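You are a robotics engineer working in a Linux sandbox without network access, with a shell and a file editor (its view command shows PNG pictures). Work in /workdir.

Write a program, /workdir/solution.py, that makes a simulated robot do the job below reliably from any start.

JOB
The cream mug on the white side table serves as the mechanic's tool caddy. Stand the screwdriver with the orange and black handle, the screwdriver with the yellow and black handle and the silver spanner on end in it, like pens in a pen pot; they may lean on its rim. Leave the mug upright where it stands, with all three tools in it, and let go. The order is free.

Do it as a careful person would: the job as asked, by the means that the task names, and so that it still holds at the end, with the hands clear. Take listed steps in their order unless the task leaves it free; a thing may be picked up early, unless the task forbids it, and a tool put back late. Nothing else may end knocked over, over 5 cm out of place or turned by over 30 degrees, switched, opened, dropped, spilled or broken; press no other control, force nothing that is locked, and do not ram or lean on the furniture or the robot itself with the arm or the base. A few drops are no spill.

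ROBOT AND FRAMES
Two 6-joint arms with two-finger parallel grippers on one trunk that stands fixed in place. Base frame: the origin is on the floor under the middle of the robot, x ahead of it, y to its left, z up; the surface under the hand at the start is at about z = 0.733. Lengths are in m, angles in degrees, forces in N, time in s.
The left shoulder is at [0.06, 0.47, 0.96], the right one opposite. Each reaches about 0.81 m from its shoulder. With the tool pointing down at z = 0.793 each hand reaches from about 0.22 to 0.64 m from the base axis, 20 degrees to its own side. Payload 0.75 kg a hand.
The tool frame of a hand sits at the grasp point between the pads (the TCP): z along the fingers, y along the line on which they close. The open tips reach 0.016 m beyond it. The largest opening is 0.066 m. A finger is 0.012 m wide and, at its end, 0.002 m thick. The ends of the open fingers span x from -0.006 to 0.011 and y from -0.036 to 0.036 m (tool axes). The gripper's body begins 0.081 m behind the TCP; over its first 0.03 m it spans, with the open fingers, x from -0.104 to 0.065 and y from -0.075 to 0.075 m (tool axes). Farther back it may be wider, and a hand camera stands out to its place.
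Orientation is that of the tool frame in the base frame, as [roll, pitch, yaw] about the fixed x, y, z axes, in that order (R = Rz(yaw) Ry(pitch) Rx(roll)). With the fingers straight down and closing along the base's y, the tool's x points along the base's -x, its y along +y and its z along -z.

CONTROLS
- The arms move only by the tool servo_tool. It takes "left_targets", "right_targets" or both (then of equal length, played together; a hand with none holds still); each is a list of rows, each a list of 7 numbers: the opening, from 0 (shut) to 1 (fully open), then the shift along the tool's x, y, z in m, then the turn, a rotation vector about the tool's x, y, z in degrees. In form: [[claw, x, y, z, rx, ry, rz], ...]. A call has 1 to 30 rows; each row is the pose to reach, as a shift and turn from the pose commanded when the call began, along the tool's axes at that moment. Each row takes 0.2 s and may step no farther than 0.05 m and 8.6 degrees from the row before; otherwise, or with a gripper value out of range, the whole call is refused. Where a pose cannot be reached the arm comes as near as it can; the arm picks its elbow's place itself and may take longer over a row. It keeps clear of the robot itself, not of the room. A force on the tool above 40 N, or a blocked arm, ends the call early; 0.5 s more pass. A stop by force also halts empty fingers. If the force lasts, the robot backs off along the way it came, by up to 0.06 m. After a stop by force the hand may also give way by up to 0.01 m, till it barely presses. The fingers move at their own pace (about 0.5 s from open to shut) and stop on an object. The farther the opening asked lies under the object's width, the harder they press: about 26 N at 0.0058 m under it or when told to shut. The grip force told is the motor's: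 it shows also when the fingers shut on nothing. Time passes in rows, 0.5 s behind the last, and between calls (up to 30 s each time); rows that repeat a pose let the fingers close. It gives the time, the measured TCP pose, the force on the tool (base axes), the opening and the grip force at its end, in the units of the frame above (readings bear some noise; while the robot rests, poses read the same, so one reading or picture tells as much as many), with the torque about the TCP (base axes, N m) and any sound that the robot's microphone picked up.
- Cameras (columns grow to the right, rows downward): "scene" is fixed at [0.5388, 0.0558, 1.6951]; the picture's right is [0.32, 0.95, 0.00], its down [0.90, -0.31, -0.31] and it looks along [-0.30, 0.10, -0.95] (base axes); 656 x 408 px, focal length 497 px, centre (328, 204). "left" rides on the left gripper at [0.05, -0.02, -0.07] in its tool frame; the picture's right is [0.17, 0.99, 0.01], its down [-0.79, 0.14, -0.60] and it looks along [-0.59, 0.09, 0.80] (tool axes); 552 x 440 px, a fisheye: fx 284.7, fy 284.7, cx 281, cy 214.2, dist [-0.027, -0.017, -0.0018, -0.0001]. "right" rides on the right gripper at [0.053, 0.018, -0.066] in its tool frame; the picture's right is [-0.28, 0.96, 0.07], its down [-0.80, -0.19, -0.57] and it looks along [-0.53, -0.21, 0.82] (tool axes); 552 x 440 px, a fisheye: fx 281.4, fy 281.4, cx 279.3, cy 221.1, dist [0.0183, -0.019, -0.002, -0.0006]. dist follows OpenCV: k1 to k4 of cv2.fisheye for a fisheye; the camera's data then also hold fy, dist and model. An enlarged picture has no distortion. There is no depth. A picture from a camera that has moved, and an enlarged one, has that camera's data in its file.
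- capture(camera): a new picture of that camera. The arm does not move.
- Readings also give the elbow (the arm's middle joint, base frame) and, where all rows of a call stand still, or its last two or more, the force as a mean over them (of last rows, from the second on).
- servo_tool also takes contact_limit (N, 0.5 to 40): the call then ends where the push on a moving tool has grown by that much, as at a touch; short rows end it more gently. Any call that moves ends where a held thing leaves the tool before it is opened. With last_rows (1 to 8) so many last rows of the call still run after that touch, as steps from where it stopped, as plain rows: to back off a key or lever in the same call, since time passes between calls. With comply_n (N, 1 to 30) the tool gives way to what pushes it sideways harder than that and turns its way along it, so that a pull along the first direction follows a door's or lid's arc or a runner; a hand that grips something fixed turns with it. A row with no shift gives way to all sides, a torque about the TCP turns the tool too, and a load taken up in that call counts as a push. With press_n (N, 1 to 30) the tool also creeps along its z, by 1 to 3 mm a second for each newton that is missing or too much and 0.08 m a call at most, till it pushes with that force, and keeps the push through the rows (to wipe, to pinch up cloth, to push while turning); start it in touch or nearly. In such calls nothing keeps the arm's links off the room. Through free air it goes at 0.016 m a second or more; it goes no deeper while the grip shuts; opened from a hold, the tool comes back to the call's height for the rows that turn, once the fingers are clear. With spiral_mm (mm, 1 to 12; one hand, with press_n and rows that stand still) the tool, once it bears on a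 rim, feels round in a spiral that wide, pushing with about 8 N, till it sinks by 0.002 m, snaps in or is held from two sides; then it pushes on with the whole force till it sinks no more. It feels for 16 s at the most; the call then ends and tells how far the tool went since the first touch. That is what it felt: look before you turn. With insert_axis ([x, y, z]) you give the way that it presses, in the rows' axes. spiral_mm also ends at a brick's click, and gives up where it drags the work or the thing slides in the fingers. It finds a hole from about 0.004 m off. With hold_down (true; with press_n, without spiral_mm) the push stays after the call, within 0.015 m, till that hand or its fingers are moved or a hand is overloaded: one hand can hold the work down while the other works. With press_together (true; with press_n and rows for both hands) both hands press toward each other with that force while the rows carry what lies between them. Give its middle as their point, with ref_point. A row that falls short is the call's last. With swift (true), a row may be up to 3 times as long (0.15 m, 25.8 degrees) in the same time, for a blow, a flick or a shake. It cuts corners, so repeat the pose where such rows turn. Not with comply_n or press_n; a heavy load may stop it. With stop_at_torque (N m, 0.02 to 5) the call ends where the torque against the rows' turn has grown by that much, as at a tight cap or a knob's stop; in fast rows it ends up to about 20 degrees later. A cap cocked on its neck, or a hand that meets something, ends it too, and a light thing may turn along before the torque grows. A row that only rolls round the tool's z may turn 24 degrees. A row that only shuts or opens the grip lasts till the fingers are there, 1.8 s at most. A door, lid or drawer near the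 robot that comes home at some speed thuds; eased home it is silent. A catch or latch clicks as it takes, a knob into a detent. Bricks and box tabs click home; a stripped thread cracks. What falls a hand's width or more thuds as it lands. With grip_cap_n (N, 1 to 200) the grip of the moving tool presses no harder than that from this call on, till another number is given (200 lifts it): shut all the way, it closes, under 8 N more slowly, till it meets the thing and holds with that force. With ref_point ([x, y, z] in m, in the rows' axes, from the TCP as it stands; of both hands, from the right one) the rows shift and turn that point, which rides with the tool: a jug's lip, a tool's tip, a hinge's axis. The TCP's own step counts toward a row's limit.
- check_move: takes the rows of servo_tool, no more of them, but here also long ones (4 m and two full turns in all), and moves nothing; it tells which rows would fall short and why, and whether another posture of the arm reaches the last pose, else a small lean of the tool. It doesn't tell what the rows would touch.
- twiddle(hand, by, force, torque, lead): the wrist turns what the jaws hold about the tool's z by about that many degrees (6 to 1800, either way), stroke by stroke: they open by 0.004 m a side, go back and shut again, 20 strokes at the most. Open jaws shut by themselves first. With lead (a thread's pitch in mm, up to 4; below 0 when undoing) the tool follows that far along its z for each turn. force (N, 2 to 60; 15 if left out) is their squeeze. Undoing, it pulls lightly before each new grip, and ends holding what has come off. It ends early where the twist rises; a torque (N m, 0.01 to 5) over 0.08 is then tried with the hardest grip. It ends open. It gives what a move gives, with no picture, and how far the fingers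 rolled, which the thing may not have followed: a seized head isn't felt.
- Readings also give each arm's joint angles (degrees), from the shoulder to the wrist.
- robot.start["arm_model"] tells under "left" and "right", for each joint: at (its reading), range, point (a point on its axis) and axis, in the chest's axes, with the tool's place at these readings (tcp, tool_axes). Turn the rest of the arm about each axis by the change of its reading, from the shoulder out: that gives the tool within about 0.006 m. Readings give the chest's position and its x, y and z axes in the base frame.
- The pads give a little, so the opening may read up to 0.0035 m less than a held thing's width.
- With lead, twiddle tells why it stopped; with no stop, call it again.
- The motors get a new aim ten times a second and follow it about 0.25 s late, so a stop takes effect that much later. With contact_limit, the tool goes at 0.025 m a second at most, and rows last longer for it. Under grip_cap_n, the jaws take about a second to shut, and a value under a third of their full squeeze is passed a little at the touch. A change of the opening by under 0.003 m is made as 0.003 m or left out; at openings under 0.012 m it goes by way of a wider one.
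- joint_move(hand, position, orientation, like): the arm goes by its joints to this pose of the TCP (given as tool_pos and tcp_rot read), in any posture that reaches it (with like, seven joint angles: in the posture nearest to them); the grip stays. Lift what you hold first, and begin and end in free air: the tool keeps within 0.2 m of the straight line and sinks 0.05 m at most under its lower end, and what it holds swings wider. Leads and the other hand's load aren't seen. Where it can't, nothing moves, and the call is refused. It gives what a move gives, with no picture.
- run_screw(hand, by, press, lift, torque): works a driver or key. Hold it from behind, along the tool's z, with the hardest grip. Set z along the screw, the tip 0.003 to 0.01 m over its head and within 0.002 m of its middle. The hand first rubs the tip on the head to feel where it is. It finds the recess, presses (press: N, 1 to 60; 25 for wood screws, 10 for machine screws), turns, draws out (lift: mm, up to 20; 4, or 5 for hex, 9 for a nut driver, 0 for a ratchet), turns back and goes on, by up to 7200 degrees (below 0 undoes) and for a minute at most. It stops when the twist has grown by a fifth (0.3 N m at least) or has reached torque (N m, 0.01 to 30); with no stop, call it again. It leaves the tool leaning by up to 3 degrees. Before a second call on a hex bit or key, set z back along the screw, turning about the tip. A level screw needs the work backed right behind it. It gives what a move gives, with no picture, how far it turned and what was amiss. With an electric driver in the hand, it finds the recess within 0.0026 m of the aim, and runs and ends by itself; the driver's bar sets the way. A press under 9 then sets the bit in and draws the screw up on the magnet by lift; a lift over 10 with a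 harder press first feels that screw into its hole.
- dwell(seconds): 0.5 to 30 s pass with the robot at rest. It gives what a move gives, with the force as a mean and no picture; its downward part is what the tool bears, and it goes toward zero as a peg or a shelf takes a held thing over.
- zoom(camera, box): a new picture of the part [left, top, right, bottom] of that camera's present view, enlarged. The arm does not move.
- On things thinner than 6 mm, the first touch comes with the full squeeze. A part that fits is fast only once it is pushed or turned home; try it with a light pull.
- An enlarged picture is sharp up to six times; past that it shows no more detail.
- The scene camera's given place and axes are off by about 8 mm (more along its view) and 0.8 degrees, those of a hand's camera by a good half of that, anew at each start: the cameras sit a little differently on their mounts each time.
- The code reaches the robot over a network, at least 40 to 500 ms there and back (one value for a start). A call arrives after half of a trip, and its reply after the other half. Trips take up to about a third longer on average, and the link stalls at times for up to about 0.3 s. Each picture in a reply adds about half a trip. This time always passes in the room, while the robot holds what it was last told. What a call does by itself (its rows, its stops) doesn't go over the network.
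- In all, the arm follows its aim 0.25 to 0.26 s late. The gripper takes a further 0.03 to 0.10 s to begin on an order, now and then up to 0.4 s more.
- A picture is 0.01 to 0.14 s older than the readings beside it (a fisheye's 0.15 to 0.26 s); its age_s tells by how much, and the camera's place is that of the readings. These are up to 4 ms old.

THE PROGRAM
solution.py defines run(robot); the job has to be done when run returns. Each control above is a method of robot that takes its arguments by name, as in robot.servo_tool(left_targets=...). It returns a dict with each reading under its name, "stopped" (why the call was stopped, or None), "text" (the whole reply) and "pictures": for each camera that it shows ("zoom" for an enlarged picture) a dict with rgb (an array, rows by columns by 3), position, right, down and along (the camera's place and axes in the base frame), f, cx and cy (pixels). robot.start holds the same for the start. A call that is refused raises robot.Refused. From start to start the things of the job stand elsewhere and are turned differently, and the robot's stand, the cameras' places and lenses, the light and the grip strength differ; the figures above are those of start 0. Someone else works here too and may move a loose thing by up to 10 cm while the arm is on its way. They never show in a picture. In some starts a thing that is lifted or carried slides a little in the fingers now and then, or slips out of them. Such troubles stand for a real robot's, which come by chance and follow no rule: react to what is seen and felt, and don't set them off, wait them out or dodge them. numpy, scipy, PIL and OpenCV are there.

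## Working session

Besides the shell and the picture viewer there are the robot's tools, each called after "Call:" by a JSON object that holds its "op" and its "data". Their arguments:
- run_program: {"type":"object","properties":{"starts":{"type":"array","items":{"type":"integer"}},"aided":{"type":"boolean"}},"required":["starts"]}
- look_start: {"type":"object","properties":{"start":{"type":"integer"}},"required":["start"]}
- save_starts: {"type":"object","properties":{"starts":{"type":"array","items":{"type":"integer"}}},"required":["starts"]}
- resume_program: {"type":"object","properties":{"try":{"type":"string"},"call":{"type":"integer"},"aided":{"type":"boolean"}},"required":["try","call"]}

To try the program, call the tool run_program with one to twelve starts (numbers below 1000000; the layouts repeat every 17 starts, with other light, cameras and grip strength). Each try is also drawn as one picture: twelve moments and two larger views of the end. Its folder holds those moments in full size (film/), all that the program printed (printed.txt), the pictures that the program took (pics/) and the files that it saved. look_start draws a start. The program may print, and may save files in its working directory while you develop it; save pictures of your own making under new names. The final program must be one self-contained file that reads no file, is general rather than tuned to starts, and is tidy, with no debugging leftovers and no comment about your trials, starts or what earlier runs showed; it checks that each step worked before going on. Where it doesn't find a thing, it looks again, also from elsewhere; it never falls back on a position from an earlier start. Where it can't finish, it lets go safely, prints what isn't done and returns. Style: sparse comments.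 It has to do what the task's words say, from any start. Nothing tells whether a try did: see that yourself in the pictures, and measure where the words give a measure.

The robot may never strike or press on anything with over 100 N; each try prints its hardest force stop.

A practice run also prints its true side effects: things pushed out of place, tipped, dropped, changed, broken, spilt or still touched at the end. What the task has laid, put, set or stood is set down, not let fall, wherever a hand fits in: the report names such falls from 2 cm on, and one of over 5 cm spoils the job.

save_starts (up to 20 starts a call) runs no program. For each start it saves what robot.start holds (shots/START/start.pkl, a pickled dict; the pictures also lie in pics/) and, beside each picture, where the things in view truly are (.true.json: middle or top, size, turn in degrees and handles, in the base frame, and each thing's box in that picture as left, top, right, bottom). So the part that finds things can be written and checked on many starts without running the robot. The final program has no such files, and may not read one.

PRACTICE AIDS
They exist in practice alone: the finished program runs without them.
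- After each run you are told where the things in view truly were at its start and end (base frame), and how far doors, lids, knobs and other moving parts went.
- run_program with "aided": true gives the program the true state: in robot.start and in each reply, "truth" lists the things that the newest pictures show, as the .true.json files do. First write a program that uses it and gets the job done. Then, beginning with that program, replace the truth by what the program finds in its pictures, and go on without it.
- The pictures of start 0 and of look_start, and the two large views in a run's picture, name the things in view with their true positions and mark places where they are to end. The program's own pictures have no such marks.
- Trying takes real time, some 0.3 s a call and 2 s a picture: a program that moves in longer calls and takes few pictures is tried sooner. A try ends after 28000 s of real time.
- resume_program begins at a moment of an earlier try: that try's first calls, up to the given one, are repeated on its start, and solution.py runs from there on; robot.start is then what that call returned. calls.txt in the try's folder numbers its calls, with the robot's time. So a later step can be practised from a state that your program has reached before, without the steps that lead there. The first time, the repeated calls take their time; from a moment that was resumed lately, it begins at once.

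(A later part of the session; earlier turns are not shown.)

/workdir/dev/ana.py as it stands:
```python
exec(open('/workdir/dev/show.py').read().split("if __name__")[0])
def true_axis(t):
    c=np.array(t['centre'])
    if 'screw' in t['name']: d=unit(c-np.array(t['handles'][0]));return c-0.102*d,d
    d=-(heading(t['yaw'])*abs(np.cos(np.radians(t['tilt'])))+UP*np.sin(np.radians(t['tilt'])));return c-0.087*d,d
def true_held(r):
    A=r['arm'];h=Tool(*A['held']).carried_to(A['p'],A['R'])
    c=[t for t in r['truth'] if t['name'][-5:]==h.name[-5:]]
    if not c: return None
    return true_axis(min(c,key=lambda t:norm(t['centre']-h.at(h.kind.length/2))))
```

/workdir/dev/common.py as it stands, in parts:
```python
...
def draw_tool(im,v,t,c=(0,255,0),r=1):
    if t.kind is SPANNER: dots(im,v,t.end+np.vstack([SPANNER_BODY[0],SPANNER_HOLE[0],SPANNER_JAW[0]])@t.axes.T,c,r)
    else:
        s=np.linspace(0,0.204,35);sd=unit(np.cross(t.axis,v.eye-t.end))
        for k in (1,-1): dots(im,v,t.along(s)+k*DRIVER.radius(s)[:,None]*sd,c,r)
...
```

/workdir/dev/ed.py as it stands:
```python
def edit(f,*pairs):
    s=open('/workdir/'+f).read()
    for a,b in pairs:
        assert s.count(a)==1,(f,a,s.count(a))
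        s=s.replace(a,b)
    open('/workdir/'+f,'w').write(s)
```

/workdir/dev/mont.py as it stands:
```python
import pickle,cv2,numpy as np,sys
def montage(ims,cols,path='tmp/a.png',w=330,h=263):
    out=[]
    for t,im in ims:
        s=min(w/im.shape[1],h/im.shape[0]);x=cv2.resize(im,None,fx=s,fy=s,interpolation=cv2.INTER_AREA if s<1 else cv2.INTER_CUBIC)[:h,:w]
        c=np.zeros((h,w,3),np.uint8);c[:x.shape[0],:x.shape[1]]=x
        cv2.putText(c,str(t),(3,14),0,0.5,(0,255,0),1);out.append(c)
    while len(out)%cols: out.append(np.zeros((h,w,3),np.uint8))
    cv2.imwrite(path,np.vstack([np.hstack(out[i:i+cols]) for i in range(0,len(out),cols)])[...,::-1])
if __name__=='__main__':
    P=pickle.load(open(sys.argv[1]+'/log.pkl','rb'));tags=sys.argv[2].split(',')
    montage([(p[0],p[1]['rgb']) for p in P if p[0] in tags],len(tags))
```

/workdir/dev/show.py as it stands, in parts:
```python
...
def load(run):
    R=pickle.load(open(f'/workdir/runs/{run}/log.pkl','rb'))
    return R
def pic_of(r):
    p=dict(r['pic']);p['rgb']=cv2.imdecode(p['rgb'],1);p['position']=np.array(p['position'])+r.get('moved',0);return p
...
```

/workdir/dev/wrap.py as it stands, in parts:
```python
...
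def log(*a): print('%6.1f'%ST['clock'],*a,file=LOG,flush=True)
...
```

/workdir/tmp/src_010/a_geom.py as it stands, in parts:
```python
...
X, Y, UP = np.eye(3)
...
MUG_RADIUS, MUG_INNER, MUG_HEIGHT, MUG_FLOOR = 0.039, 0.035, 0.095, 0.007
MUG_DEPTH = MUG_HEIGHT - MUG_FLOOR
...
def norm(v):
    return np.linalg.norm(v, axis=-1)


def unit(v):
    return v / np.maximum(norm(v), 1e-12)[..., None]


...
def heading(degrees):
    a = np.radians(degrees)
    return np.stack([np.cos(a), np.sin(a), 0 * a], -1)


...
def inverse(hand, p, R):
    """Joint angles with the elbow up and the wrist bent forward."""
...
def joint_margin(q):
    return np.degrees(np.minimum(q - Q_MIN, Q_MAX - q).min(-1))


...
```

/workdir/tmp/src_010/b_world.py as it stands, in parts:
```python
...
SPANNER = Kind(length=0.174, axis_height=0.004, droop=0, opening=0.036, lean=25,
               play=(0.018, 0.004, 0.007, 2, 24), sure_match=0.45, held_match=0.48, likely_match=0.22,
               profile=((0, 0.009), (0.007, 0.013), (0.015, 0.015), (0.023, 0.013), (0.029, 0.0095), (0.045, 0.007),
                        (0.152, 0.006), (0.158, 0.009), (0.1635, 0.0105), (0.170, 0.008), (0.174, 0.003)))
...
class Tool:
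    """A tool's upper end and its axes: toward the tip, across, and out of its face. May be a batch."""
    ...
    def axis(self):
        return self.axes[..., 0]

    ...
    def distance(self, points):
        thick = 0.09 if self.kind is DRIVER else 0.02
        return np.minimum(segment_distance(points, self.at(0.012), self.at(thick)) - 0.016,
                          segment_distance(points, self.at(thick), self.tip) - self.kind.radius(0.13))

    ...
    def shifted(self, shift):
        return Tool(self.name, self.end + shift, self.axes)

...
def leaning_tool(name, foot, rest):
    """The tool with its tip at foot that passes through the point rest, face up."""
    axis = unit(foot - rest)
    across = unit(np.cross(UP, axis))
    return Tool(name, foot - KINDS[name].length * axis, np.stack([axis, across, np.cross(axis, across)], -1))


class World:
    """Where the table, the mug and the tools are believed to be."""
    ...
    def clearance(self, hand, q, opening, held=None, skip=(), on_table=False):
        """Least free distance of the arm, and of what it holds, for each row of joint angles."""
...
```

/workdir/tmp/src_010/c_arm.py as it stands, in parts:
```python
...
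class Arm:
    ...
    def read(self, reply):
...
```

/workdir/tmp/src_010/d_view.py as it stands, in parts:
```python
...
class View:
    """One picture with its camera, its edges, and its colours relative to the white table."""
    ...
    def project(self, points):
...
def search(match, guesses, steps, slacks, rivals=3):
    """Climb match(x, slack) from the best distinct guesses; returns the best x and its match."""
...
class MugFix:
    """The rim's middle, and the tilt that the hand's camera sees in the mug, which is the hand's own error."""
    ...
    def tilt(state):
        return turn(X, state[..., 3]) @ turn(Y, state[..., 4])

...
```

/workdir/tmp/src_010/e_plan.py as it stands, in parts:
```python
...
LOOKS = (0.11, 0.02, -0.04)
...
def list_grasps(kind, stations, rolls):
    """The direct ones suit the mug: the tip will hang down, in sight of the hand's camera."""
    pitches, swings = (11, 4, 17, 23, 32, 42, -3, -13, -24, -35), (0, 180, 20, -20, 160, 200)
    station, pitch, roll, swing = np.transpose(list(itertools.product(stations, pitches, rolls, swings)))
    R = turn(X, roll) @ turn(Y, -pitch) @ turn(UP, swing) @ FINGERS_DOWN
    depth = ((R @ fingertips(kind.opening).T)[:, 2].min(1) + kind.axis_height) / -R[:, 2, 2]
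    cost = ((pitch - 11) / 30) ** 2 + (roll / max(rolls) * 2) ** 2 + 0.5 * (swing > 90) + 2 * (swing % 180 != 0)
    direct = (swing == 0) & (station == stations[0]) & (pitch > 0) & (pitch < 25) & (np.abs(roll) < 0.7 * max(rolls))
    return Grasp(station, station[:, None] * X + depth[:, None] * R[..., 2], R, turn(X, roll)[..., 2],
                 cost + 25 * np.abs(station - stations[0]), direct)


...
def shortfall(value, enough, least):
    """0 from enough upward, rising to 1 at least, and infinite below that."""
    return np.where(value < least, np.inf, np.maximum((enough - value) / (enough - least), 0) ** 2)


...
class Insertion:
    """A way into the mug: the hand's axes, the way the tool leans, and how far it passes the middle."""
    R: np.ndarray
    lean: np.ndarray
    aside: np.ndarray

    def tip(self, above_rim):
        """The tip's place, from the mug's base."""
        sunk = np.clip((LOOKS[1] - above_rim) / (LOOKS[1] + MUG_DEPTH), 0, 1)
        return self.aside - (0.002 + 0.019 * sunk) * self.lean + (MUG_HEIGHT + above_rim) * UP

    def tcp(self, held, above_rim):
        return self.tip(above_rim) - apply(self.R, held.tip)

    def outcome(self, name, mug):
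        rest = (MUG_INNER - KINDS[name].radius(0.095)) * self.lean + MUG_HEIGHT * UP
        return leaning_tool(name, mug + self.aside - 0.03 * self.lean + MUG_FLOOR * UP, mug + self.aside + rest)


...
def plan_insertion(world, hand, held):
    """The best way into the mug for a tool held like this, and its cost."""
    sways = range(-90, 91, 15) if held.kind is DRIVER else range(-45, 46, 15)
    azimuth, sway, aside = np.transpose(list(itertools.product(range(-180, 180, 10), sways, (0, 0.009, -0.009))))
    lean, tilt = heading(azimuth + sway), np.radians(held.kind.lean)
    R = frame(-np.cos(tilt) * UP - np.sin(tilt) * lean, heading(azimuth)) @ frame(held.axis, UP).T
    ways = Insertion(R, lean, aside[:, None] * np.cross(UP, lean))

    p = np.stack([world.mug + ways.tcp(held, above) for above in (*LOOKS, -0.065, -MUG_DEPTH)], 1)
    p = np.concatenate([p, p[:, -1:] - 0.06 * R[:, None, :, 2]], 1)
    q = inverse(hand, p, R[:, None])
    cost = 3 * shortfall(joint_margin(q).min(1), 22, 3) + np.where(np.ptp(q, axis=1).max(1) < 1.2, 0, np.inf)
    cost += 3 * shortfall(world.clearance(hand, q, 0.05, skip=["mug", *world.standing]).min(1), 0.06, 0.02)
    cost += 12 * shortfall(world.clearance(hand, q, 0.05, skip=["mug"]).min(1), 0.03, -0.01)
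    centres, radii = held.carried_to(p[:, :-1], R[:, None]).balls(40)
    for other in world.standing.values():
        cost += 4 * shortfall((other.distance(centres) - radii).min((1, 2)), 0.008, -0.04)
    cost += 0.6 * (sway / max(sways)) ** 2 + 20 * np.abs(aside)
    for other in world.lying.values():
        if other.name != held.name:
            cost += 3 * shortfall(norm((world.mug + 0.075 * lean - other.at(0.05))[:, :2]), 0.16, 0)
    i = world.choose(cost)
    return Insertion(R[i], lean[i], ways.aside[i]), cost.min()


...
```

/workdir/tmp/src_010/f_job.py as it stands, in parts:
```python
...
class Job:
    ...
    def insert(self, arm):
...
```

View /workdir/tmp/a.png

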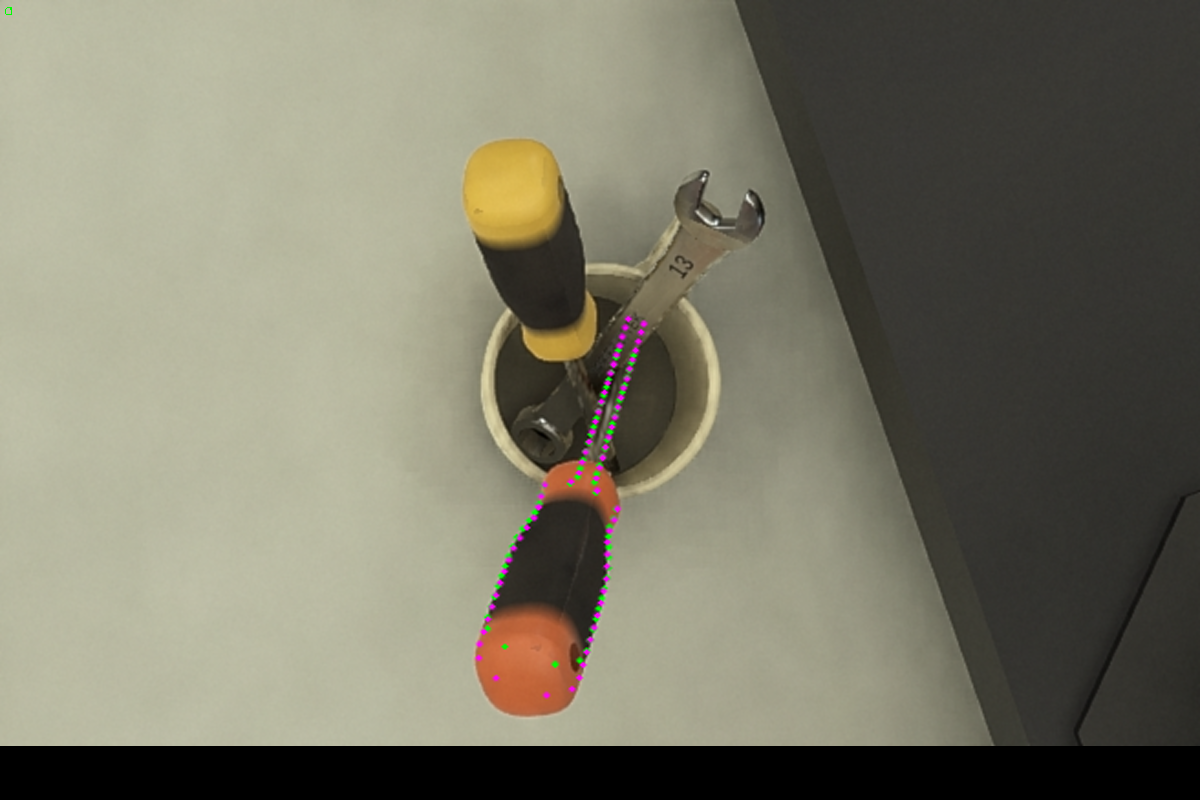

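```bash
cd /workdir && cat > tmp/t2.py <<'E'
import re,glob,numpy as np
E=[]
for d in sorted(glob.glob('runs/00[78]_*')):
    L=open(d+'/log.txt').read().splitlines()
    for i,l in enumerate(L):
        if 'way cost' not in l: continue
        j=next((k for k in range(i,len(L)) if 'SURVEY' in L[k]),len(L))
        name=[x for x in L[:i] if 'PICK' in x][-1].split()[3]
        e,s=[np.array(x.split(),float) for x in re.findall(r'\[(.*?)\]',l)]
        o=[]
        for x in L[i:j]:
            if 'TRUE' in x:
                T=[np.array(t.split(),float) for t in re.findall(r'tip \[(.*?)\]',x)]
                if not T: continue
                t=max(T,key=lambda t:t[2])
                if t[2]<25: continue
                f=np.clip((108-t[2])/108,0,1);o.append((int(t[2]),round(np.linalg.norm(t[:2]-(e+f*(s-e))[:2]))))
        M=[np.array(re.search(r'mug \[(.*?)\]',x)[1].split(),float) for x in L[i:j+4] if 'TRUE' in x]
        print(d[5:],name,o,'mug moved',np.round(np.linalg.norm(M[-1]-M[0]),1) if M else None)
E
python tmp/t2.py
```

```text
007_start0 spanner [(212, 55), (126, 24), (66, 22)] mug moved 1.0
007_start0 spanner [(211, 51), (131, 29), (60, 21)] mug moved 4.2
007_start0 spanner [(210, 56), (119, 21), (58, 21)] mug moved 1.0
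007_start0 yellow [] mug moved 0.0
007_start0 yellow [(122, 10), (60, 14)] mug moved 0.0
007_start1 spanner [(197, 47), (112, 11), (59, 4)] mug moved 0.0
007_start1 yellow [(188, 83), (97, 7), (49, 10)] mug moved 0.0
007_start1 orange [(187, 113), (110, 14), (55, 15)] mug moved 0.0
007_start10 spanner [(210, 33), (118, 16), (58, 15)] mug moved 0.0
007_start10 spanner [(211, 26), (119, 8), (56, 13)] mug moved 0.0
007_start10 spanner [(206, 32), (114, 6), (56, 11)] mug moved 0.0
007_start10 spanner [(211, 31), (123, 9), (62, 13)] mug moved 0.0
007_start10 spanner [(204, 32), (113, 5), (54, 12)] mug moved 0.0
007_start10 spanner [(209, 25), (121, 17), (57, 18)] mug moved 0.0
007_start10 spanner [(205, 28), (115, 14), (54, 17)] mug moved 0.0
007_start10 spanner [(207, 26), (119, 19), (57, 17)] mug moved 0.0
007_start11 spanner [(225, 65), (127, 28), (74, 48)] mug moved 0.0
007_start12 spanner [(196, 51), (118, 3), (56, 2)] mug moved 0.0
007_start12 spanner [(200, 49), (122, 7), (57, 1)] mug moved 0.0
007_start12 spanner [(190, 53), (111, 3), (50, 4)] mug moved 0.0
007_start12 spanner [(194, 48), (114, 3), (52, 1)] mug moved 0.0
007_start12 spanner [(192, 50), (114, 2), (51, 2)] mug moved 0.0
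007_start13 spanner [(206, 71), (98, 20), (37, 11)] mug moved 0.0
007_start13 spanner [(207, 68), (106, 11), (44, 8)] mug moved 0.0
007_start13 spanner [(205, 74), (100, 30), (46, 13)] mug moved 1.0
007_start14 spanner [] mug moved 0.0
007_start14 spanner [] mug moved 0.0
007_start14 spanner [(192, 22), (114, 7), (54, 2)] mug moved 0.0
007_start14 spanner [(194, 24), (116, 3), (54, 1)] mug moved 0.0
007_start2 spanner [(210, 26), (118, 5), (56, 4)] mug moved 0.0
007_start2 spanner [(206, 21), (116, 3), (54, 4)] mug moved 0.0
007_start2 spanner [(204, 21), (114, 5), (55, 6)] mug moved 0.0
007_start2 spanner [(212, 19), (115, 5), (54, 5)] mug moved 0.0
007_start2 spanner [(210, 21), (120, 5), (59, 3)] mug moved 0.0
007_start2 spanner [(210, 21), (115, 0), (53, 2)] mug moved 0.0
007_start2 spanner [(205, 23), (113, 9), (54, 4)] mug moved 0.0
007_start2 spanner [(211, 19), (119, 3), (55, 6)] mug moved 0.0
007_start2 spanner [(210, 16), (115, 6), (54, 4)] mug moved 0.0
007_start3 spanner [(194, 20), (105, 12), (48, 4)] mug moved 0.0
007_start3 spanner [(193, 19), (107, 15), (52, 5)] mug moved 0.0
007_start3 spanner [(195, 17), (102, 23), (48, 11)] mug moved 0.0
007_start3 spanner [(194, 17), (104, 18), (50, 10)] mug moved 0.0
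007_start3 spanner [(196, 18), (115, 6), (55, 3)] mug moved 0.0
007_start3 spanner [(196, 19), (106, 26), (51, 11)] mug moved 0.0
007_start3 spanner [(196, 19), (105, 15), (50, 6)] mug moved 0.0
007_start5 spanner [] mug moved 0.0
007_start5 spanner [(201, 82), (104, 70), (36, 65)] mug moved 0.0
007_start5 spanner [] mug moved 0.0
007_start5 spanner [(208, 79), (106, 71), (54, 81), (33, 115)] mug moved 36.4
007_start5 yellow [(193, 91), (91, 15), (35, 9)] mug moved 0.0
007_start5 orange [(204, 32), (103, 17), (48, 15)] mug moved 0.0
007_start6 spanner [(200, 59), (103, 33), (39, 16)] mug moved 2.2
007_start6 spanner [(188, 82), (110, 18), (52, 12)] mug moved 0.0
007_start6 spanner [(190, 84), (105, 23), (45, 26)] mug moved 0.0
007_start6 spanner [] mug moved 0.0
007_start7 spanner [(194, 39), (104, 3), (52, 2)] mug moved 0.0
007_start7 spanner [(194, 45), (117, 4), (55, 2)] mug moved 1.0
007_start7 yellow [(199, 5), (113, 17), (49, 13)] mug moved 0.0
007_start7 orange [(206, 9), (114, 15), (51, 15)] mug moved 0.0
008_start0 spanner [(195, 71), (107, 16), (49, 20)] mug moved 0.0
008_start0 yellow [] mug moved 0.0
008_start0 yellow [(202, 52), (115, 10), (51, 12)] mug moved 0.0
008_start0 orange [(196, 104), (109, 11), (47, 6)] mug moved 0.0
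008_start10 spanner [(203, 50), (113, 21), (55, 17)] mug moved 0.0
008_start10 yellow [(199, 46), (111, 17), (51, 13)] mug moved 0.0
008_start10 orange [(193, 45), (107, 9), (51, 6)] mug moved 5.0
008_start11 spanner [(211, 69), (113, 7), (54, 4)] mug moved 0.0
008_start11 yellow [(203, 109), (114, 17), (53, 11)] mug moved 0.0
008_start11 orange [(205, 55), (110, 26), (53, 13)] mug moved 0.0
008_start12 spanner [(201, 10), (100, 15), (48, 10)] mug moved 0.0
008_start12 yellow [(193, 87), (114, 14), (55, 13)] mug moved 0.0
008_start12 orange [(197, 15), (112, 14), (54, 15)] mug moved 0.0
008_start13 spanner [(211, 70), (109, 11), (49, 5)] mug moved 0.0
008_start13 yellow [(207, 48), (111, 16), (55, 16)] mug moved 0.0
008_start13 orange [(124, 17), (49, 21)] mug moved 0.0
008_start14 spanner [(197, 16), (114, 7), (50, 3)] mug moved 0.0
008_start14 yellow [(192, 43), (109, 10), (56, 13)] mug moved 0.0
008_start14 orange [(193, 26), (111, 33), (58, 45), (27, 71)] mug moved 0.0
008_start15 spanner [(184, 45), (112, 11), (48, 8)] mug moved 0.0
008_start15 yellow [(190, 6), (112, 9), (52, 8)] mug moved 0.0
008_start15 orange [] mug moved 0.0
008_start15 orange [(194, 54), (110, 13), (54, 9)] mug moved 0.0
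008_start16 spanner [(189, 14), (110, 2), (52, 2)] mug moved 1.4
008_start16 yellow [(200, 55), (102, 17), (53, 12)] mug moved 0.0
008_start16 orange [(190, 34), (107, 11), (51, 10)] mug moved 1.0
008_start2 spanner [(197, 16), (112, 3), (50, 5)] mug moved 1.0
008_start2 yellow [(199, 49), (112, 6), (56, 10)] mug moved 0.0
008_start2 orange [(205, 64), (117, 10), (60, 12)] mug moved 0.0
008_start3 spanner [(191, 37), (110, 3), (49, 4)] mug moved 0.0
008_start3 yellow [(188, 90), (111, 5), (58, 14)] mug moved 0.0
008_start3 orange [(196, 65), (115, 11), (56, 10)] mug moved 0.0
008_start5 spanner [(193, 80), (96, 13), (36, 11)] mug moved 0.0
008_start5 yellow [] mug moved 0.0
008_start5 yellow [(192, 74), (99, 9), (46, 2)] mug moved 0.0
008_start5 orange [(201, 75), (102, 15), (38, 12)] mug moved 0.0
008_start6 spanner [(196, 64), (114, 2), (54, 3)] mug moved 0.0
008_start6 yellow [] mug moved 0.0
008_start6 yellow [(197, 1), (114, 12), (53, 11)] mug moved 0.0
008_start6 orange [(200, 28), (110, 12), (53, 10)] mug moved 0.0
```

```bash
cd /workdir && cat > tmp/t3.py <<'E'
exec(open('/workdir/dev/ana.py').read())
import re
R=load('008_start3')
for t in R[0]['truth']: print(t)
for t in R[-2]['truth']: print(t)
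E
python tmp/t3.py; grep -n "def truth_world" -A22 dev/common.py
```

```text
{'name': 'cross screwdriver', 'centre': [0.278, -0.031, 0.754], 'size': [0.204, 0.034, 0.031], 'yaw': -162.0, 'tilt': 0, 'foot_top_z': [0.739, 0.77], 'handles': [[0.331, -0.014, 0.754]]}
{'name': 'rod pot', 'top': [0.368, 0.247, 0.746], 'size': [0.051, 0.051], 'yaw': 177.0}
{'name': 'cross screwdriver', 'centre': [0.452, -0.088, 0.754], 'size': [0.204, 0.034, 0.031], 'yaw': -66.0, 'tilt': 0, 'foot_top_z': [0.739, 0.77], 'handles': [[0.428, -0.036, 0.754]]}
{'name': 'spanner', 'centre': [0.503, 0.198, 0.743], 'size': [0.174, 0.03, 0.009], 'yaw': 135.0, 'tilt': 1, 'foot_top_z': [0.737, 0.748], 'handles': [[0.503, 0.199, 0.743]]}
{'name': 'cross screwdriver', 'centre': [0.381, 0.235, 0.836], 'size': [0.204, 0.034, 0.031], 'yaw': 135.0, 'tilt': 55, 'foot_top_z': [0.743, 0.929], 'handles': [[0.404, 0.212, 0.882]]}
{'name': 'rod pot', 'top': [0.368, 0.247, 0.746], 'size': [0.051, 0.051], 'yaw': 177.0}
{'name': 'cross screwdriver', 'centre': [0.375, 0.263, 0.837], 'size': [0.204, 0.034, 0.031], 'yaw': -128.0, 'tilt': 59, 'foot_top_z': [0.74, 0.933], 'handles': [[0.395, 0.288, 0.884]]}
{'name': 'spanner', 'centre': [0.362, 0.226, 0.819], 'size': [0.174, 0.03, 0.009], 'yaw': -118.0, 'tilt': 54, 'foot_top_z': [0.745, 0.892], 'handles': [[0.361, 0.226, 0.819]]}
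6:def truth_world(T):
7-    w=World();names=iter(['yellow screwdriver','orange screwdriver'])
8-    for t in T:
9-        if t['name']=='rod pot': w.mug=np.array(t['top'])-0.007*UP;w.height=w.mug[2];w.mug_handle=heading(t['yaw'])
10-    for t in T:
11-        if t['name']=='spanner': w.lying['spanner']=flat_tool('spanner',np.array(t['centre']),t['yaw']+180,w.height)
12-        if 'screw' in t['name']: n=next(names);w.lying[n]=flat_tool(n,np.array(t['centre']),t['yaw'],w.height)
13-    return w
14-def dots(im,v,P,c=(0,255,0),r=1):
15-    for u in v.project(P).reshape(-1,2):
16-        if np.abs(u).max()<5000: cv2.circle(im,tuple(np.round(u*4).astype(int)),r*4,c,-1,cv2.LINE_AA,2)
17-def draw_tool(im,v,t,c=(0,255,0),r=1):
18-    if t.kind is SPANNER: dots(im,v,t.end+np.vstack([SPANNER_BODY[0],SPANNER_HOLE[0],SPANNER_JAW[0]])@t.axes.T,c,r)
19-    else:
20-        s=np.linspace(0,0.204,35);sd=unit(np.cross(t.axis,v.eye-t.end))
21-        for k in (1,-1): dots(im,v,t.along(s)+k*DRIVER.radius(s)[:,None]*sd,c,r)
22-def draw_mug(im,v,m,c=(0,255,0),r=1): dots(im,v,m+0.094*UP+MUG_INNER*RIM,c,r)
23-def wrap(a): return (a+180)%360-180
```

```bash
cd /workdir && cat > tmp/t3.py <<'E'
exec(open('/workdir/dev/ana.py').read())
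import re
for d in sorted(glob.glob('/workdir/runs/008_*')):
    R=load(d.split('/')[-1]);o=''
    for r in R:
        A=r['arm']
        if r['tag']!='insert' or not A['held'] or 'screw' not in A['held'][0] or len(r['fits'])<2: continue
        t=true_held(r);pot=[x for x in r['truth'] if x['name']=='rod pot']
        if t is None or not pot: continue
        z=A['R'][:,2];z=unit(z-(z@t[1])*t[1]);tip=t[0]+0.204*t[1]+0.009*z
        rel=tip-(np.array(pot[0]['top'])+0.088*UP)
        f=r['fits'][0];T=Tool(*f[1:4]);st=r['fits'][1][4]
        est=A['p']+MugFix.tilt(st).T@(T.tip-A['p'])-st[:3]
        if rel[2]<0.06: o+=' %s'%np.round((est-rel)*1000).astype(int)
    print(d[-7:],o)
E
python tmp/t3.py
```

```text
_start0  [-3 11 -7] [ -6  14 -11] [ 4 -5  1] [ 5 -4  1]
start10  [ 1  4 -3] [ 2  5 -2] [ 3 -5  2] [-1 -4  0]
start11  [ 5 -2 -6] [ 4 -2 -5] [-2 -7 -4] [-5 -9 -3]
start12  [ 3  3 -6] [ 3  3 -6] [ 5  0 -5] [ 6 -1 -6]
start13  [ 0 -5 -5] [ 2 -7 -6] [-3 -3 -6] [ 1 -6 -5]
start14  [-1 -3 -4] [-1 -4 -5] [-4  0 -8] [ 18  44 -18]
start15  [ 1  0 -4] [-2 -5 -3] [-15   8   1] [-12   7  -1]
start16  [ 3  1 -4] [ 4 -3 -6] [ 2 -2 -4] [ 4 -2 -2]
_start2  [-2 -3 -5] [ 2 -3 -7] [ 4 -2 -9] [ 4 -5 -9]
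_start3  [ 2 -4 -8] [ 2 -3 -7] [ 2 -3 -7] [ 1  0 -7]
_start5  [-15   1   7] [-17   5   4] [ 0 -1  8] [ 0 -2  1]
_start6  [ 5  2 -6] [ 3  3 -5] [ 5  0 -2] [ 3  1 -3]
```

```bash
cd /workdir && cat > tmp/t4.py <<'E'
exec(open('/workdir/dev/ana.py').read())
for d in sorted(glob.glob('/workdir/runs/008_*')+glob.glob('/workdir/runs/010_*')):
    R=load(d.split('/')[-1]);o=''
    for a,r in zip(R,R[1:]):
        A=r['arm']
        if r['tag']!='insert' or a['tag']=='insert' or 'screw' not in A['held'][0] or 'spanner' not in r['standing']: continue
        w=World();w.mug=r['mug'];w.height=w.mug[2];w.standing={n:Tool(n,*t) for n,t in r['standing'].items()}
        held=Tool(*A['held']);way,c=plan_insertion(w,r['cam'],held)
        hs=np.linspace(0.02,-MUG_DEPTH,30);P=np.array([w.mug+way.tip(h) for h in hs])
        q=inverse(r['cam'],np.array([w.mug+way.tcp(held,h) for h in (0.11,0,-MUG_DEPTH)]),way.R)
        o+=' | c%.1f tip %s m%2.0f gap %2.0f'%(c,[round(1000*t.distance(P).min()) for t in w.standing.values()],joint_margin(q).min(),1000*w.clearance(r['cam'],q,0.05,skip=['mug']).min())
    print(d[-12:],o)
E
head -5 dev/common.py; python tmp/t4.py
cat > tmp/e.py <<'E'
import sys;sys.path.insert(0,'dev')
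from ed import edit
edit('src/e_plan.py',
('''    """A way into the mug: the hand's axes, the way the tool leans, and how far it passes the middle."""
    R: np.ndarray
    lean: np.ndarray
    aside: np.ndarray
''','''    """A way into the mug: the hand's axes, the way the tool leans, and the tip's place on the floor."""
    R: np.ndarray
    lean: np.ndarray
    foot: np.ndarray
'''),
('''        sunk = np.clip((LOOKS[1] - above_rim) / (LOOKS[1] + MUG_DEPTH), 0, 1)
        return self.aside - (0.002 + 0.019 * sunk) * self.lean + (MUG_HEIGHT + above_rim) * UP
''','''        share = np.interp(above_rim, (-MUG_DEPTH, LOOKS[2], LOOKS[1]), (1, 0.88, 0.12))
        return share * self.foot + (MUG_HEIGHT + above_rim) * UP
'''),
('''        return leaning_tool(name, mug + self.aside - 0.03 * self.lean + MUG_FLOOR * UP, mug + self.aside + rest)
''','''        return leaning_tool(name, mug + 1.35 * self.foot + MUG_FLOOR * UP, mug + rest)
'''),
('''    azimuth, sway, aside = np.transpose(list(itertools.product(range(-180, 180, 10), sways, (0, 0.009, -0.009))))
''','''    azimuth, sway, skew = np.transpose(list(itertools.product(range(-180, 180, 10), sways, range(-54, 55, 27))))
'''),
('''    ways = Insertion(R, lean, aside[:, None] * np.cross(UP, lean))
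''','''    ways = Insertion(R, lean, -0.022 * heading(azimuth + sway + skew))
'''),
('''    for other in world.standing.values():
        cost += 4 * shortfall((other.distance(centres) - radii).min((1, 2)), 0.008, -0.04)
    cost += 0.6 * (sway / max(sways)) ** 2 + 20 * np.abs(aside)
''','''    tips = np.stack([world.mug + ways.tip(above) for above in np.linspace(LOOKS[1], -MUG_DEPTH, 15)], 1)
    for other in world.standing.values():
        cost += 4 * shortfall((other.distance(centres) - radii).min((1, 2)), 0.008, -0.04)
        # A tip that lands on the spanner's flat slides down it and shoves the mug.
        cost += (8 if other.kind is SPANNER else 1) * shortfall(other.distance(tips).min(1), 0.014, -0.007, -1)
    cost += 0.6 * (sway / max(sways)) ** 2 + (skew / 90) ** 2
'''),
('ways.aside[i]','ways.foot[i]'),
('0.014, -0.007, -1)','0.014, -0.02)'),('(8 if other.kind is SPANNER else 1)','(20 if other.kind is SPANNER else 3)'),
('(pitch < 25)','(pitch < 20)'))
E
python tmp/e.py; echo; python tmp/t4.py
```

```text
import sys,pickle,json,time,glob
sys.path.insert(0,'/workdir/dev')
from mont import montage
for f in sorted(glob.glob('/workdir/src/*.py')): exec(compile(open(f).read(),f,'exec'))
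np.set_printoptions(precision=4,suppress=True,linewidth=200)
s/008_start0  | c0.6 tip [4] m27 gap 31 | c2.1 tip [3, 0] m20 gap 19
/008_start10  | c3.7 tip [3] m 8 gap 21 | c4.9 tip [0, 8] m12 gap  9
/008_start11  | c0.5 tip [7] m22 gap 36 | c0.5 tip [16, 5] m23 gap 28
/008_start12  | c0.2 tip [13] m25 gap 29 | c0.9 tip [-3, 12] m29 gap 26
/008_start13  | c0.5 tip [5] m22 gap 30 | c1.0 tip [7, -2] m21 gap 27
/008_start14  | c0.4 tip [8] m27 gap 33 | c0.9 tip [9, 0] m20 gap 29
/008_start15  | c0.4 tip [9] m30 gap 35 | c1.0 tip [4, 8] m21 gap 32
/008_start16  | c0.4 tip [4] m29 gap 28 | c1.1 tip [5, 5] m29 gap 23
s/008_start2  | c0.2 tip [12] m23 gap 27 | c1.0 tip [12, 8] m25 gap 27
s/008_start3  | c0.4 tip [6] m26 gap 30 | c0.6 tip [8, 13] m33 gap 24
s/008_start5  | c0.6 tip [7] m24 gap 26 | c1.0 tip [2, 19] m20 gap 25
s/008_start6  | c0.4 tip [6] m21 gap 30 | c1.1 tip [-2, 16] m28 gap 29
010_start100  | c0.3 tip [13] m30 gap 33 | c0.7 tip [12, 4] m27 gap 30
010_start101  | c0.4 tip [5] m20 gap 29 | c0.7 tip [9, 5] m36 gap 31 | c0.7 tip [9, 5] m38 gap 28
010_start102  | c0.3 tip [12] m27 gap 30 | c1.7 tip [3, 20] m26 gap 20
010_start103  | c0.3 tip [12] m20 gap 42 | c0.3 tip [12] m25 gap 31 | c1.0 tip [3, 11] m20 gap 26
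010_start104  | c0.3 tip [10] m23 gap 28 | c0.9 tip [11, 13] m25 gap 32
010_start105  | c0.3 tip [7] m34 gap 31 | c0.6 tip [2, 14] m34 gap 25 | c0.6 tip [2, 14] m35 gap 26
010_start106  | c0.3 tip [10] m23 gap 27 | c1.0 tip [9, 11] m26 gap 29
010_start107  | c1.6 tip [10] m18 gap 20 | c1.6 tip [11] m18 gap 19 | c0.2 tip [11] m26 gap 28 | c0.9 tip [5] m19 gap 22 | c1.1 tip [0, 16] m29 gap 26
010_start108  | c0.3 tip [9] m22 gap 31 | c1.0 tip [0, 25] m28 gap 27
010_start109  | c0.4 tip [9] m21 gap 34 | c0.8 tip [6, 2] m31 gap 28
010_start110  | c0.3 tip [11] m21 gap 31 | c0.6 tip [3, 13] m36 gap 30
010_start116  | c0.4 tip [8] m29 gap 30 | c0.9 tip [6, 0] m24 gap 27

s/008_start0  | c0.6 tip [17] m21 gap 28 | c2.9 tip [8, 6] m20 gap 20
/008_start10  | c3.6 tip [9] m17 gap 12 | c3.9 tip [8, 15] m12 gap 15
/008_start11  | c0.6 tip [11] m27 gap 44 | c0.8 tip [21, 4] m23 gap 28
/008_start12  | c0.2 tip [19] m25 gap 29 | c1.0 tip [13, 12] m23 gap 27
/008_start13  | c0.6 tip [15] m22 gap 34 | c1.7 tip [12, -1] m21 gap 28
/008_start14  | c0.5 tip [12] m28 gap 42 | c1.4 tip [10, 12] m24 gap 33
/008_start15  | c0.3 tip [12] m22 gap 35 | c1.5 tip [12, 4] m19 gap 28
/008_start16  | c0.5 tip [11] m21 gap 47 | c1.4 tip [13, 9] m36 gap 23
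s/008_start2  | c0.2 tip [18] m25 gap 36 | c1.0 tip [12, 10] m25 gap 28
s/008_start3  | c0.4 tip [12] m26 gap 29 | c0.6 tip [13, 13] m30 gap 32
s/008_start5  | c0.7 tip [12] m19 gap 27 | c0.9 tip [10, 16] m28 gap 25
s/008_start6  | c0.6 tip [11] m28 gap 30 | c2.8 tip [5, 6] m27 gap 25
010_start100  | c0.2 tip [15] m22 gap 34 | c1.1 tip [11, 15] m22 gap 26
010_start101  | c0.5 tip [15] m25 gap 28 | c0.8 tip [15, 6] m41 gap 28 | c0.9 tip [13, 5] m38 gap 27
010_start102  | c0.2 tip [15] m27 gap 31 | c1.7 tip [8, 13] m27 gap 24
010_start103  | c0.4 tip [13] m17 gap 43 | c0.2 tip [13] m25 gap 32 | c1.5 tip [11, 9] m19 gap 29
010_start104  | c0.3 tip [16] m23 gap 28 | c0.9 tip [13, 13] m25 gap 31
010_start105  | c0.3 tip [13] m26 gap 43 | c1.0 tip [11, 12] m17 gap 29 | c1.0 tip [9, 13] m25 gap 33
010_start106  | c0.2 tip [15] m25 gap 36 | c1.2 tip [11, 11] m23 gap 27
010_start107  | c1.1 tip [12] m24 gap 25 | c1.0 tip [12] m24 gap 26 | c0.2 tip [16] m27 gap 36 | c0.7 tip [15] m20 gap 24 | c1.9 tip [8, 3] m28 gap 28
010_start108  | c0.4 tip [14] m22 gap 40 | c2.0 tip [6, 15] m21 gap 30
010_start109  | c0.4 tip [12] m24 gap 26 | c1.6 tip [14, 4] m36 gap 25
010_start110  | c0.3 tip [11] m21 gap 32 | c1.1 tip [10, 14] m31 gap 31
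010_start116  | c0.4 tip [13] m30 gap 40 | c1.0 tip [12, 15] m33 gap 28
```

```bash
cd /workdir && cat > tmp/t5.py <<'E'
exec(open('/workdir/dev/ana.py').read())
ims=[]
for d in sorted(glob.glob('/workdir/runs/010_*')):
    R=load(d.split('/')[-1]);z=None;done=set()
    for a,r in zip(R,R[1:]):
        A=r['arm']
        if r['kind']=='zoom' and r['cam']=='scene': z=r;m=a['fits'][0][1]
        if r['tag']!='insert' or a['tag']=='insert' or 'screw' not in A['held'][0] or 'spanner' not in r['standing']: continue
        if A['held'][0] in done and '107' not in d: continue
        done.add(A['held'][0])
        p=pic_of(z);v=View(p,z['white']);im=p['rgb'].copy()
        draw_tool(im,v,Tool('spanner',*r['standing']['spanner']).shifted(m-r['mug']),(0,255,0),2)
        c=v.project(m+0.09*UP).astype(int);h=int(0.085*v.focal[0]/norm(m+0.09*UP-v.eye))
        im=cv2.copyMakeBorder(im,h,h,h,h,0)[c[1]:c[1]+2*h,c[0]:c[0]+2*h]
        ims.append((d[-3:]+':%d'%z['i'],im))
montage(ims,7,'/workdir/tmp/a.png',w=280,h=280)
E
python tmp/t5.py
```

```text
(no output)
```

View /workdir/tmp/a.png

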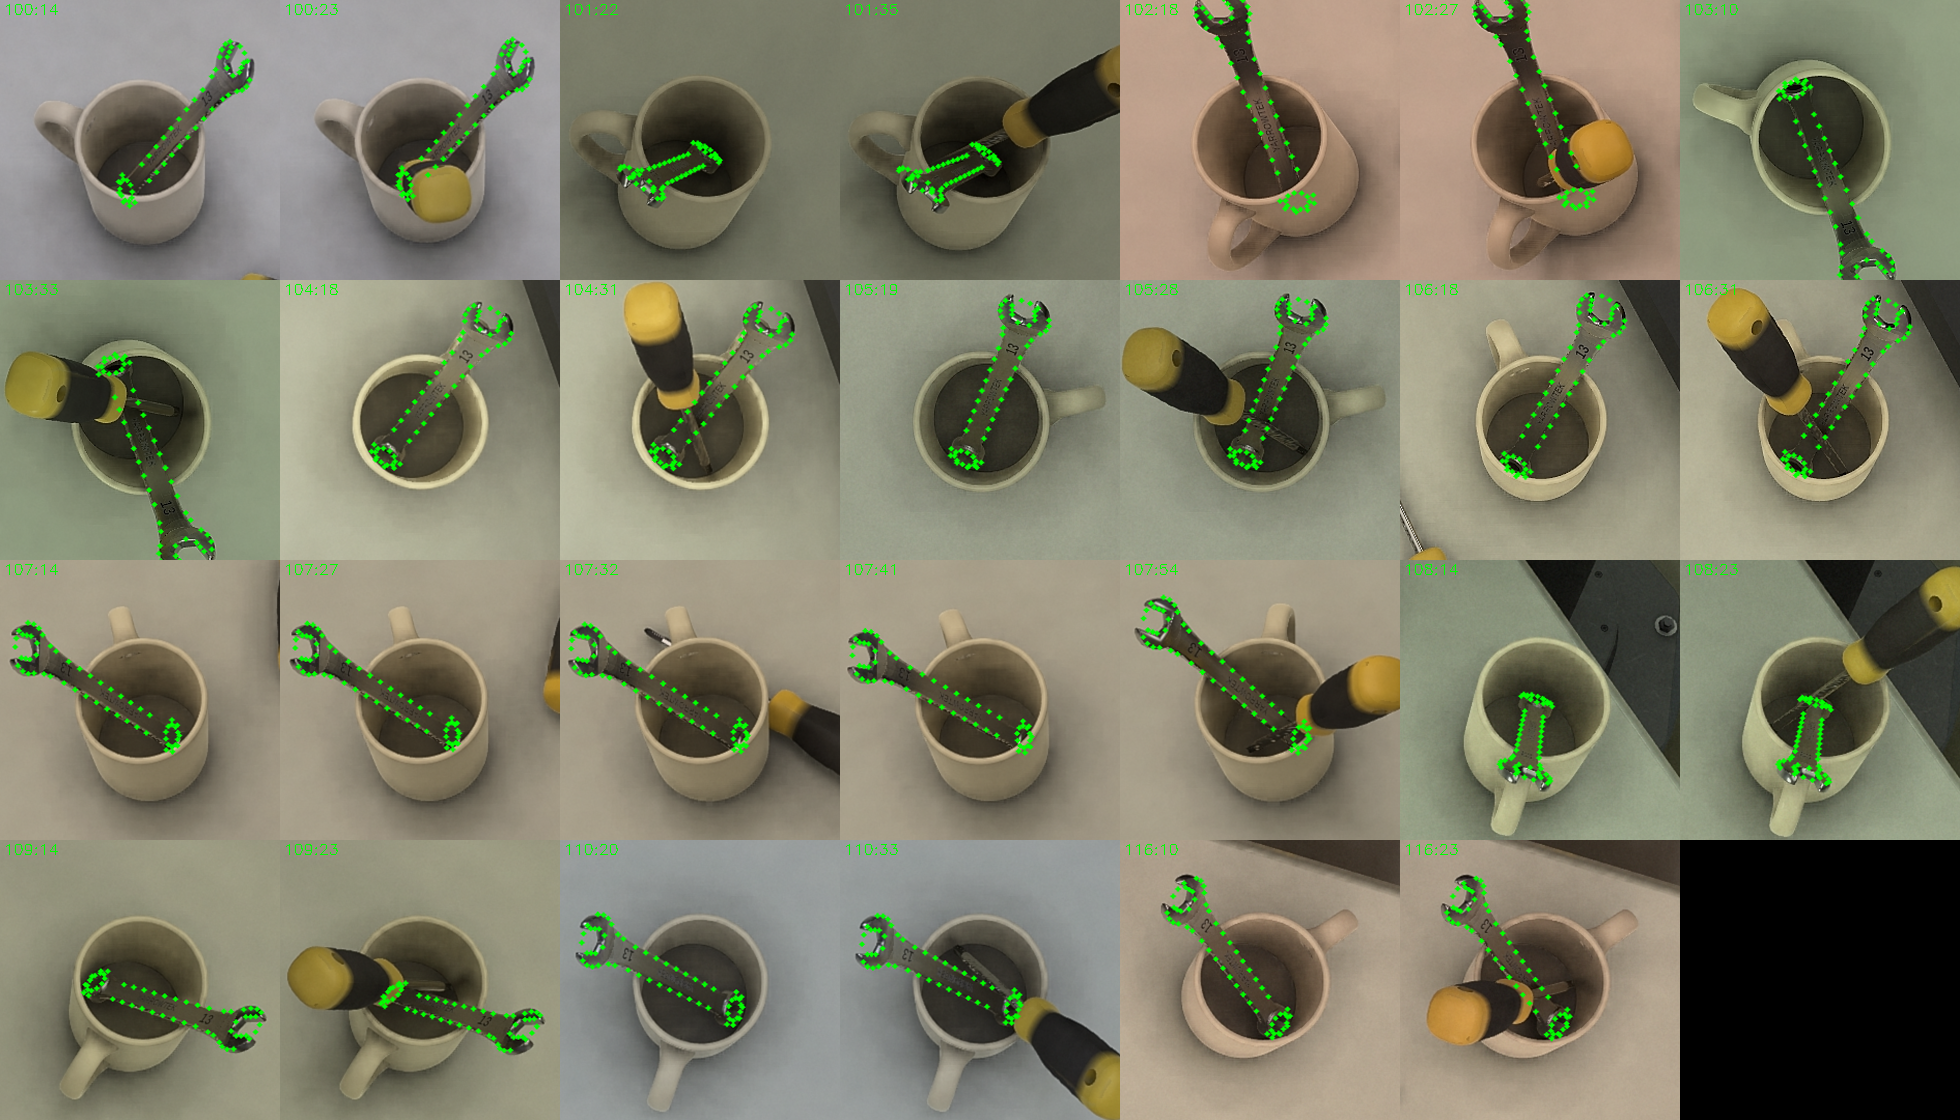

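```bash
cd /workdir && cat > tmp/t6.py <<'E'
exec(open('/workdir/dev/ana.py').read())
import re
for d in sorted(glob.glob('/workdir/runs/008_*')+glob.glob('/workdir/runs/010_*')):
    R=load(d.split('/')[-1]);L=open(d+'/log.txt').read().splitlines();o=''
    for i,l in enumerate(L):
        if 'way cost' not in l: continue
        r=R[int(re.search(r'pic (\d+)',[x for x in L[:i] if ' pic ' in x][-1])[1])]
        if 'spanner' not in r['standing']: continue
        e,s=[np.array(x.split(),float)/1000+0.007*UP for x in re.findall(r'\[(.*?)\]',l)]
        sp=Tool('spanner',*r['standing']['spanner']).shifted(-r['mug'])
        m0=np.array(re.search(r'\[(.*?)\]',[x for x in L[:i] if re.search(r'  mug \d',x)][-1])[1].split(),float)
        j=next(k for k in range(i,len(L)) if re.search(r'  mug \d',L[k]))
        m1=np.array(re.search(r'\[(.*?)\]',L[j])[1].split(),float)
        o+=' | clear %3.0f moved %2.0f'%(1000*sp.distance(np.linspace(e,s,40)).min(),norm((m1-1000*r['mug'])[:2]))
        if '107' in d: print(np.round(sp.tip*1000),np.round(1000*(sp.tip+sp.axis*0.088/sp.axis[2])),e,s)
    print(d[-8:],o)
E
python tmp/t6.py
```

```text
8_start0  | clear   6 moved  1 | clear  11 moved  1 | clear   3 moved  2
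_start10  | clear   3 moved  1 | clear  -0 moved  3
_start11  | clear   7 moved  0 | clear  16 moved  1
_start12  | clear  13 moved  0 | clear  -3 moved  0
_start13  | clear   5 moved  1 | clear   7 moved  8
_start14  | clear   8 moved  1 | clear   9 moved  1
_start15  | clear   9 moved  1 | clear   4 moved  0 | clear   4 moved  2
_start16  | clear   4 moved  1 | clear   5 moved  1
8_start2  | clear  12 moved  0 | clear  12 moved  2
8_start3  | clear   6 moved  1 | clear   8 moved  1
8_start5  | clear   6 moved  0 | clear   9 moved  1 | clear   2 moved  1
8_start6  | clear   6 moved  0 | clear   6 moved  1 | clear  -2 moved  0
start100  | clear  13 moved  1 | clear  12 moved  0
start101  | clear   5 moved  1 | clear   7 moved  2
start102  | clear  11 moved  1 | clear   0 moved  1
start103  | clear  12 moved  1 | clear  12 moved  0 | clear   2 moved 10
start104  | clear  11 moved  0 | clear  11 moved  1
start105  | clear   7 moved  0 | clear   1 moved  0 | clear   1 moved  1
start106  | clear  12 moved  1 | clear   7 moved  0
[ -7. -15.   7.] [22. 25. 95.] [-0.005  -0.0078  0.115 ] [-0.0228 -0.0013  0.007 ]
[ -6. -16.   7.] [22. 25. 95.] [-0.005  -0.0078  0.115 ] [-0.0228 -0.0013  0.007 ]
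[-10. -20.   7.] [23. 26. 95.] [0.002 0.009 0.115] [0.021 0.009 0.007]
[-12. -22.   7.] [21. 26. 95.] [0.0011 0.0016 0.115 ] [0.012  0.0172 0.007 ]
[-10. -18.   7.] [28. 16. 95.] [0.002 0.009 0.115] [0.021 0.009 0.007]
start107  | clear  13 moved  1 | clear  14 moved  1 | clear  -6 moved  4 | clear  -4 moved 35 | clear   0 moved  1
start108  | clear   9 moved  1 | clear  -2 moved 10
start109  | clear   8 moved  0 | clear   6 moved  2
start110  | clear  10 moved  0 | clear   3 moved  0
start116  | clear   8 moved  0 | clear   4 moved  0
```

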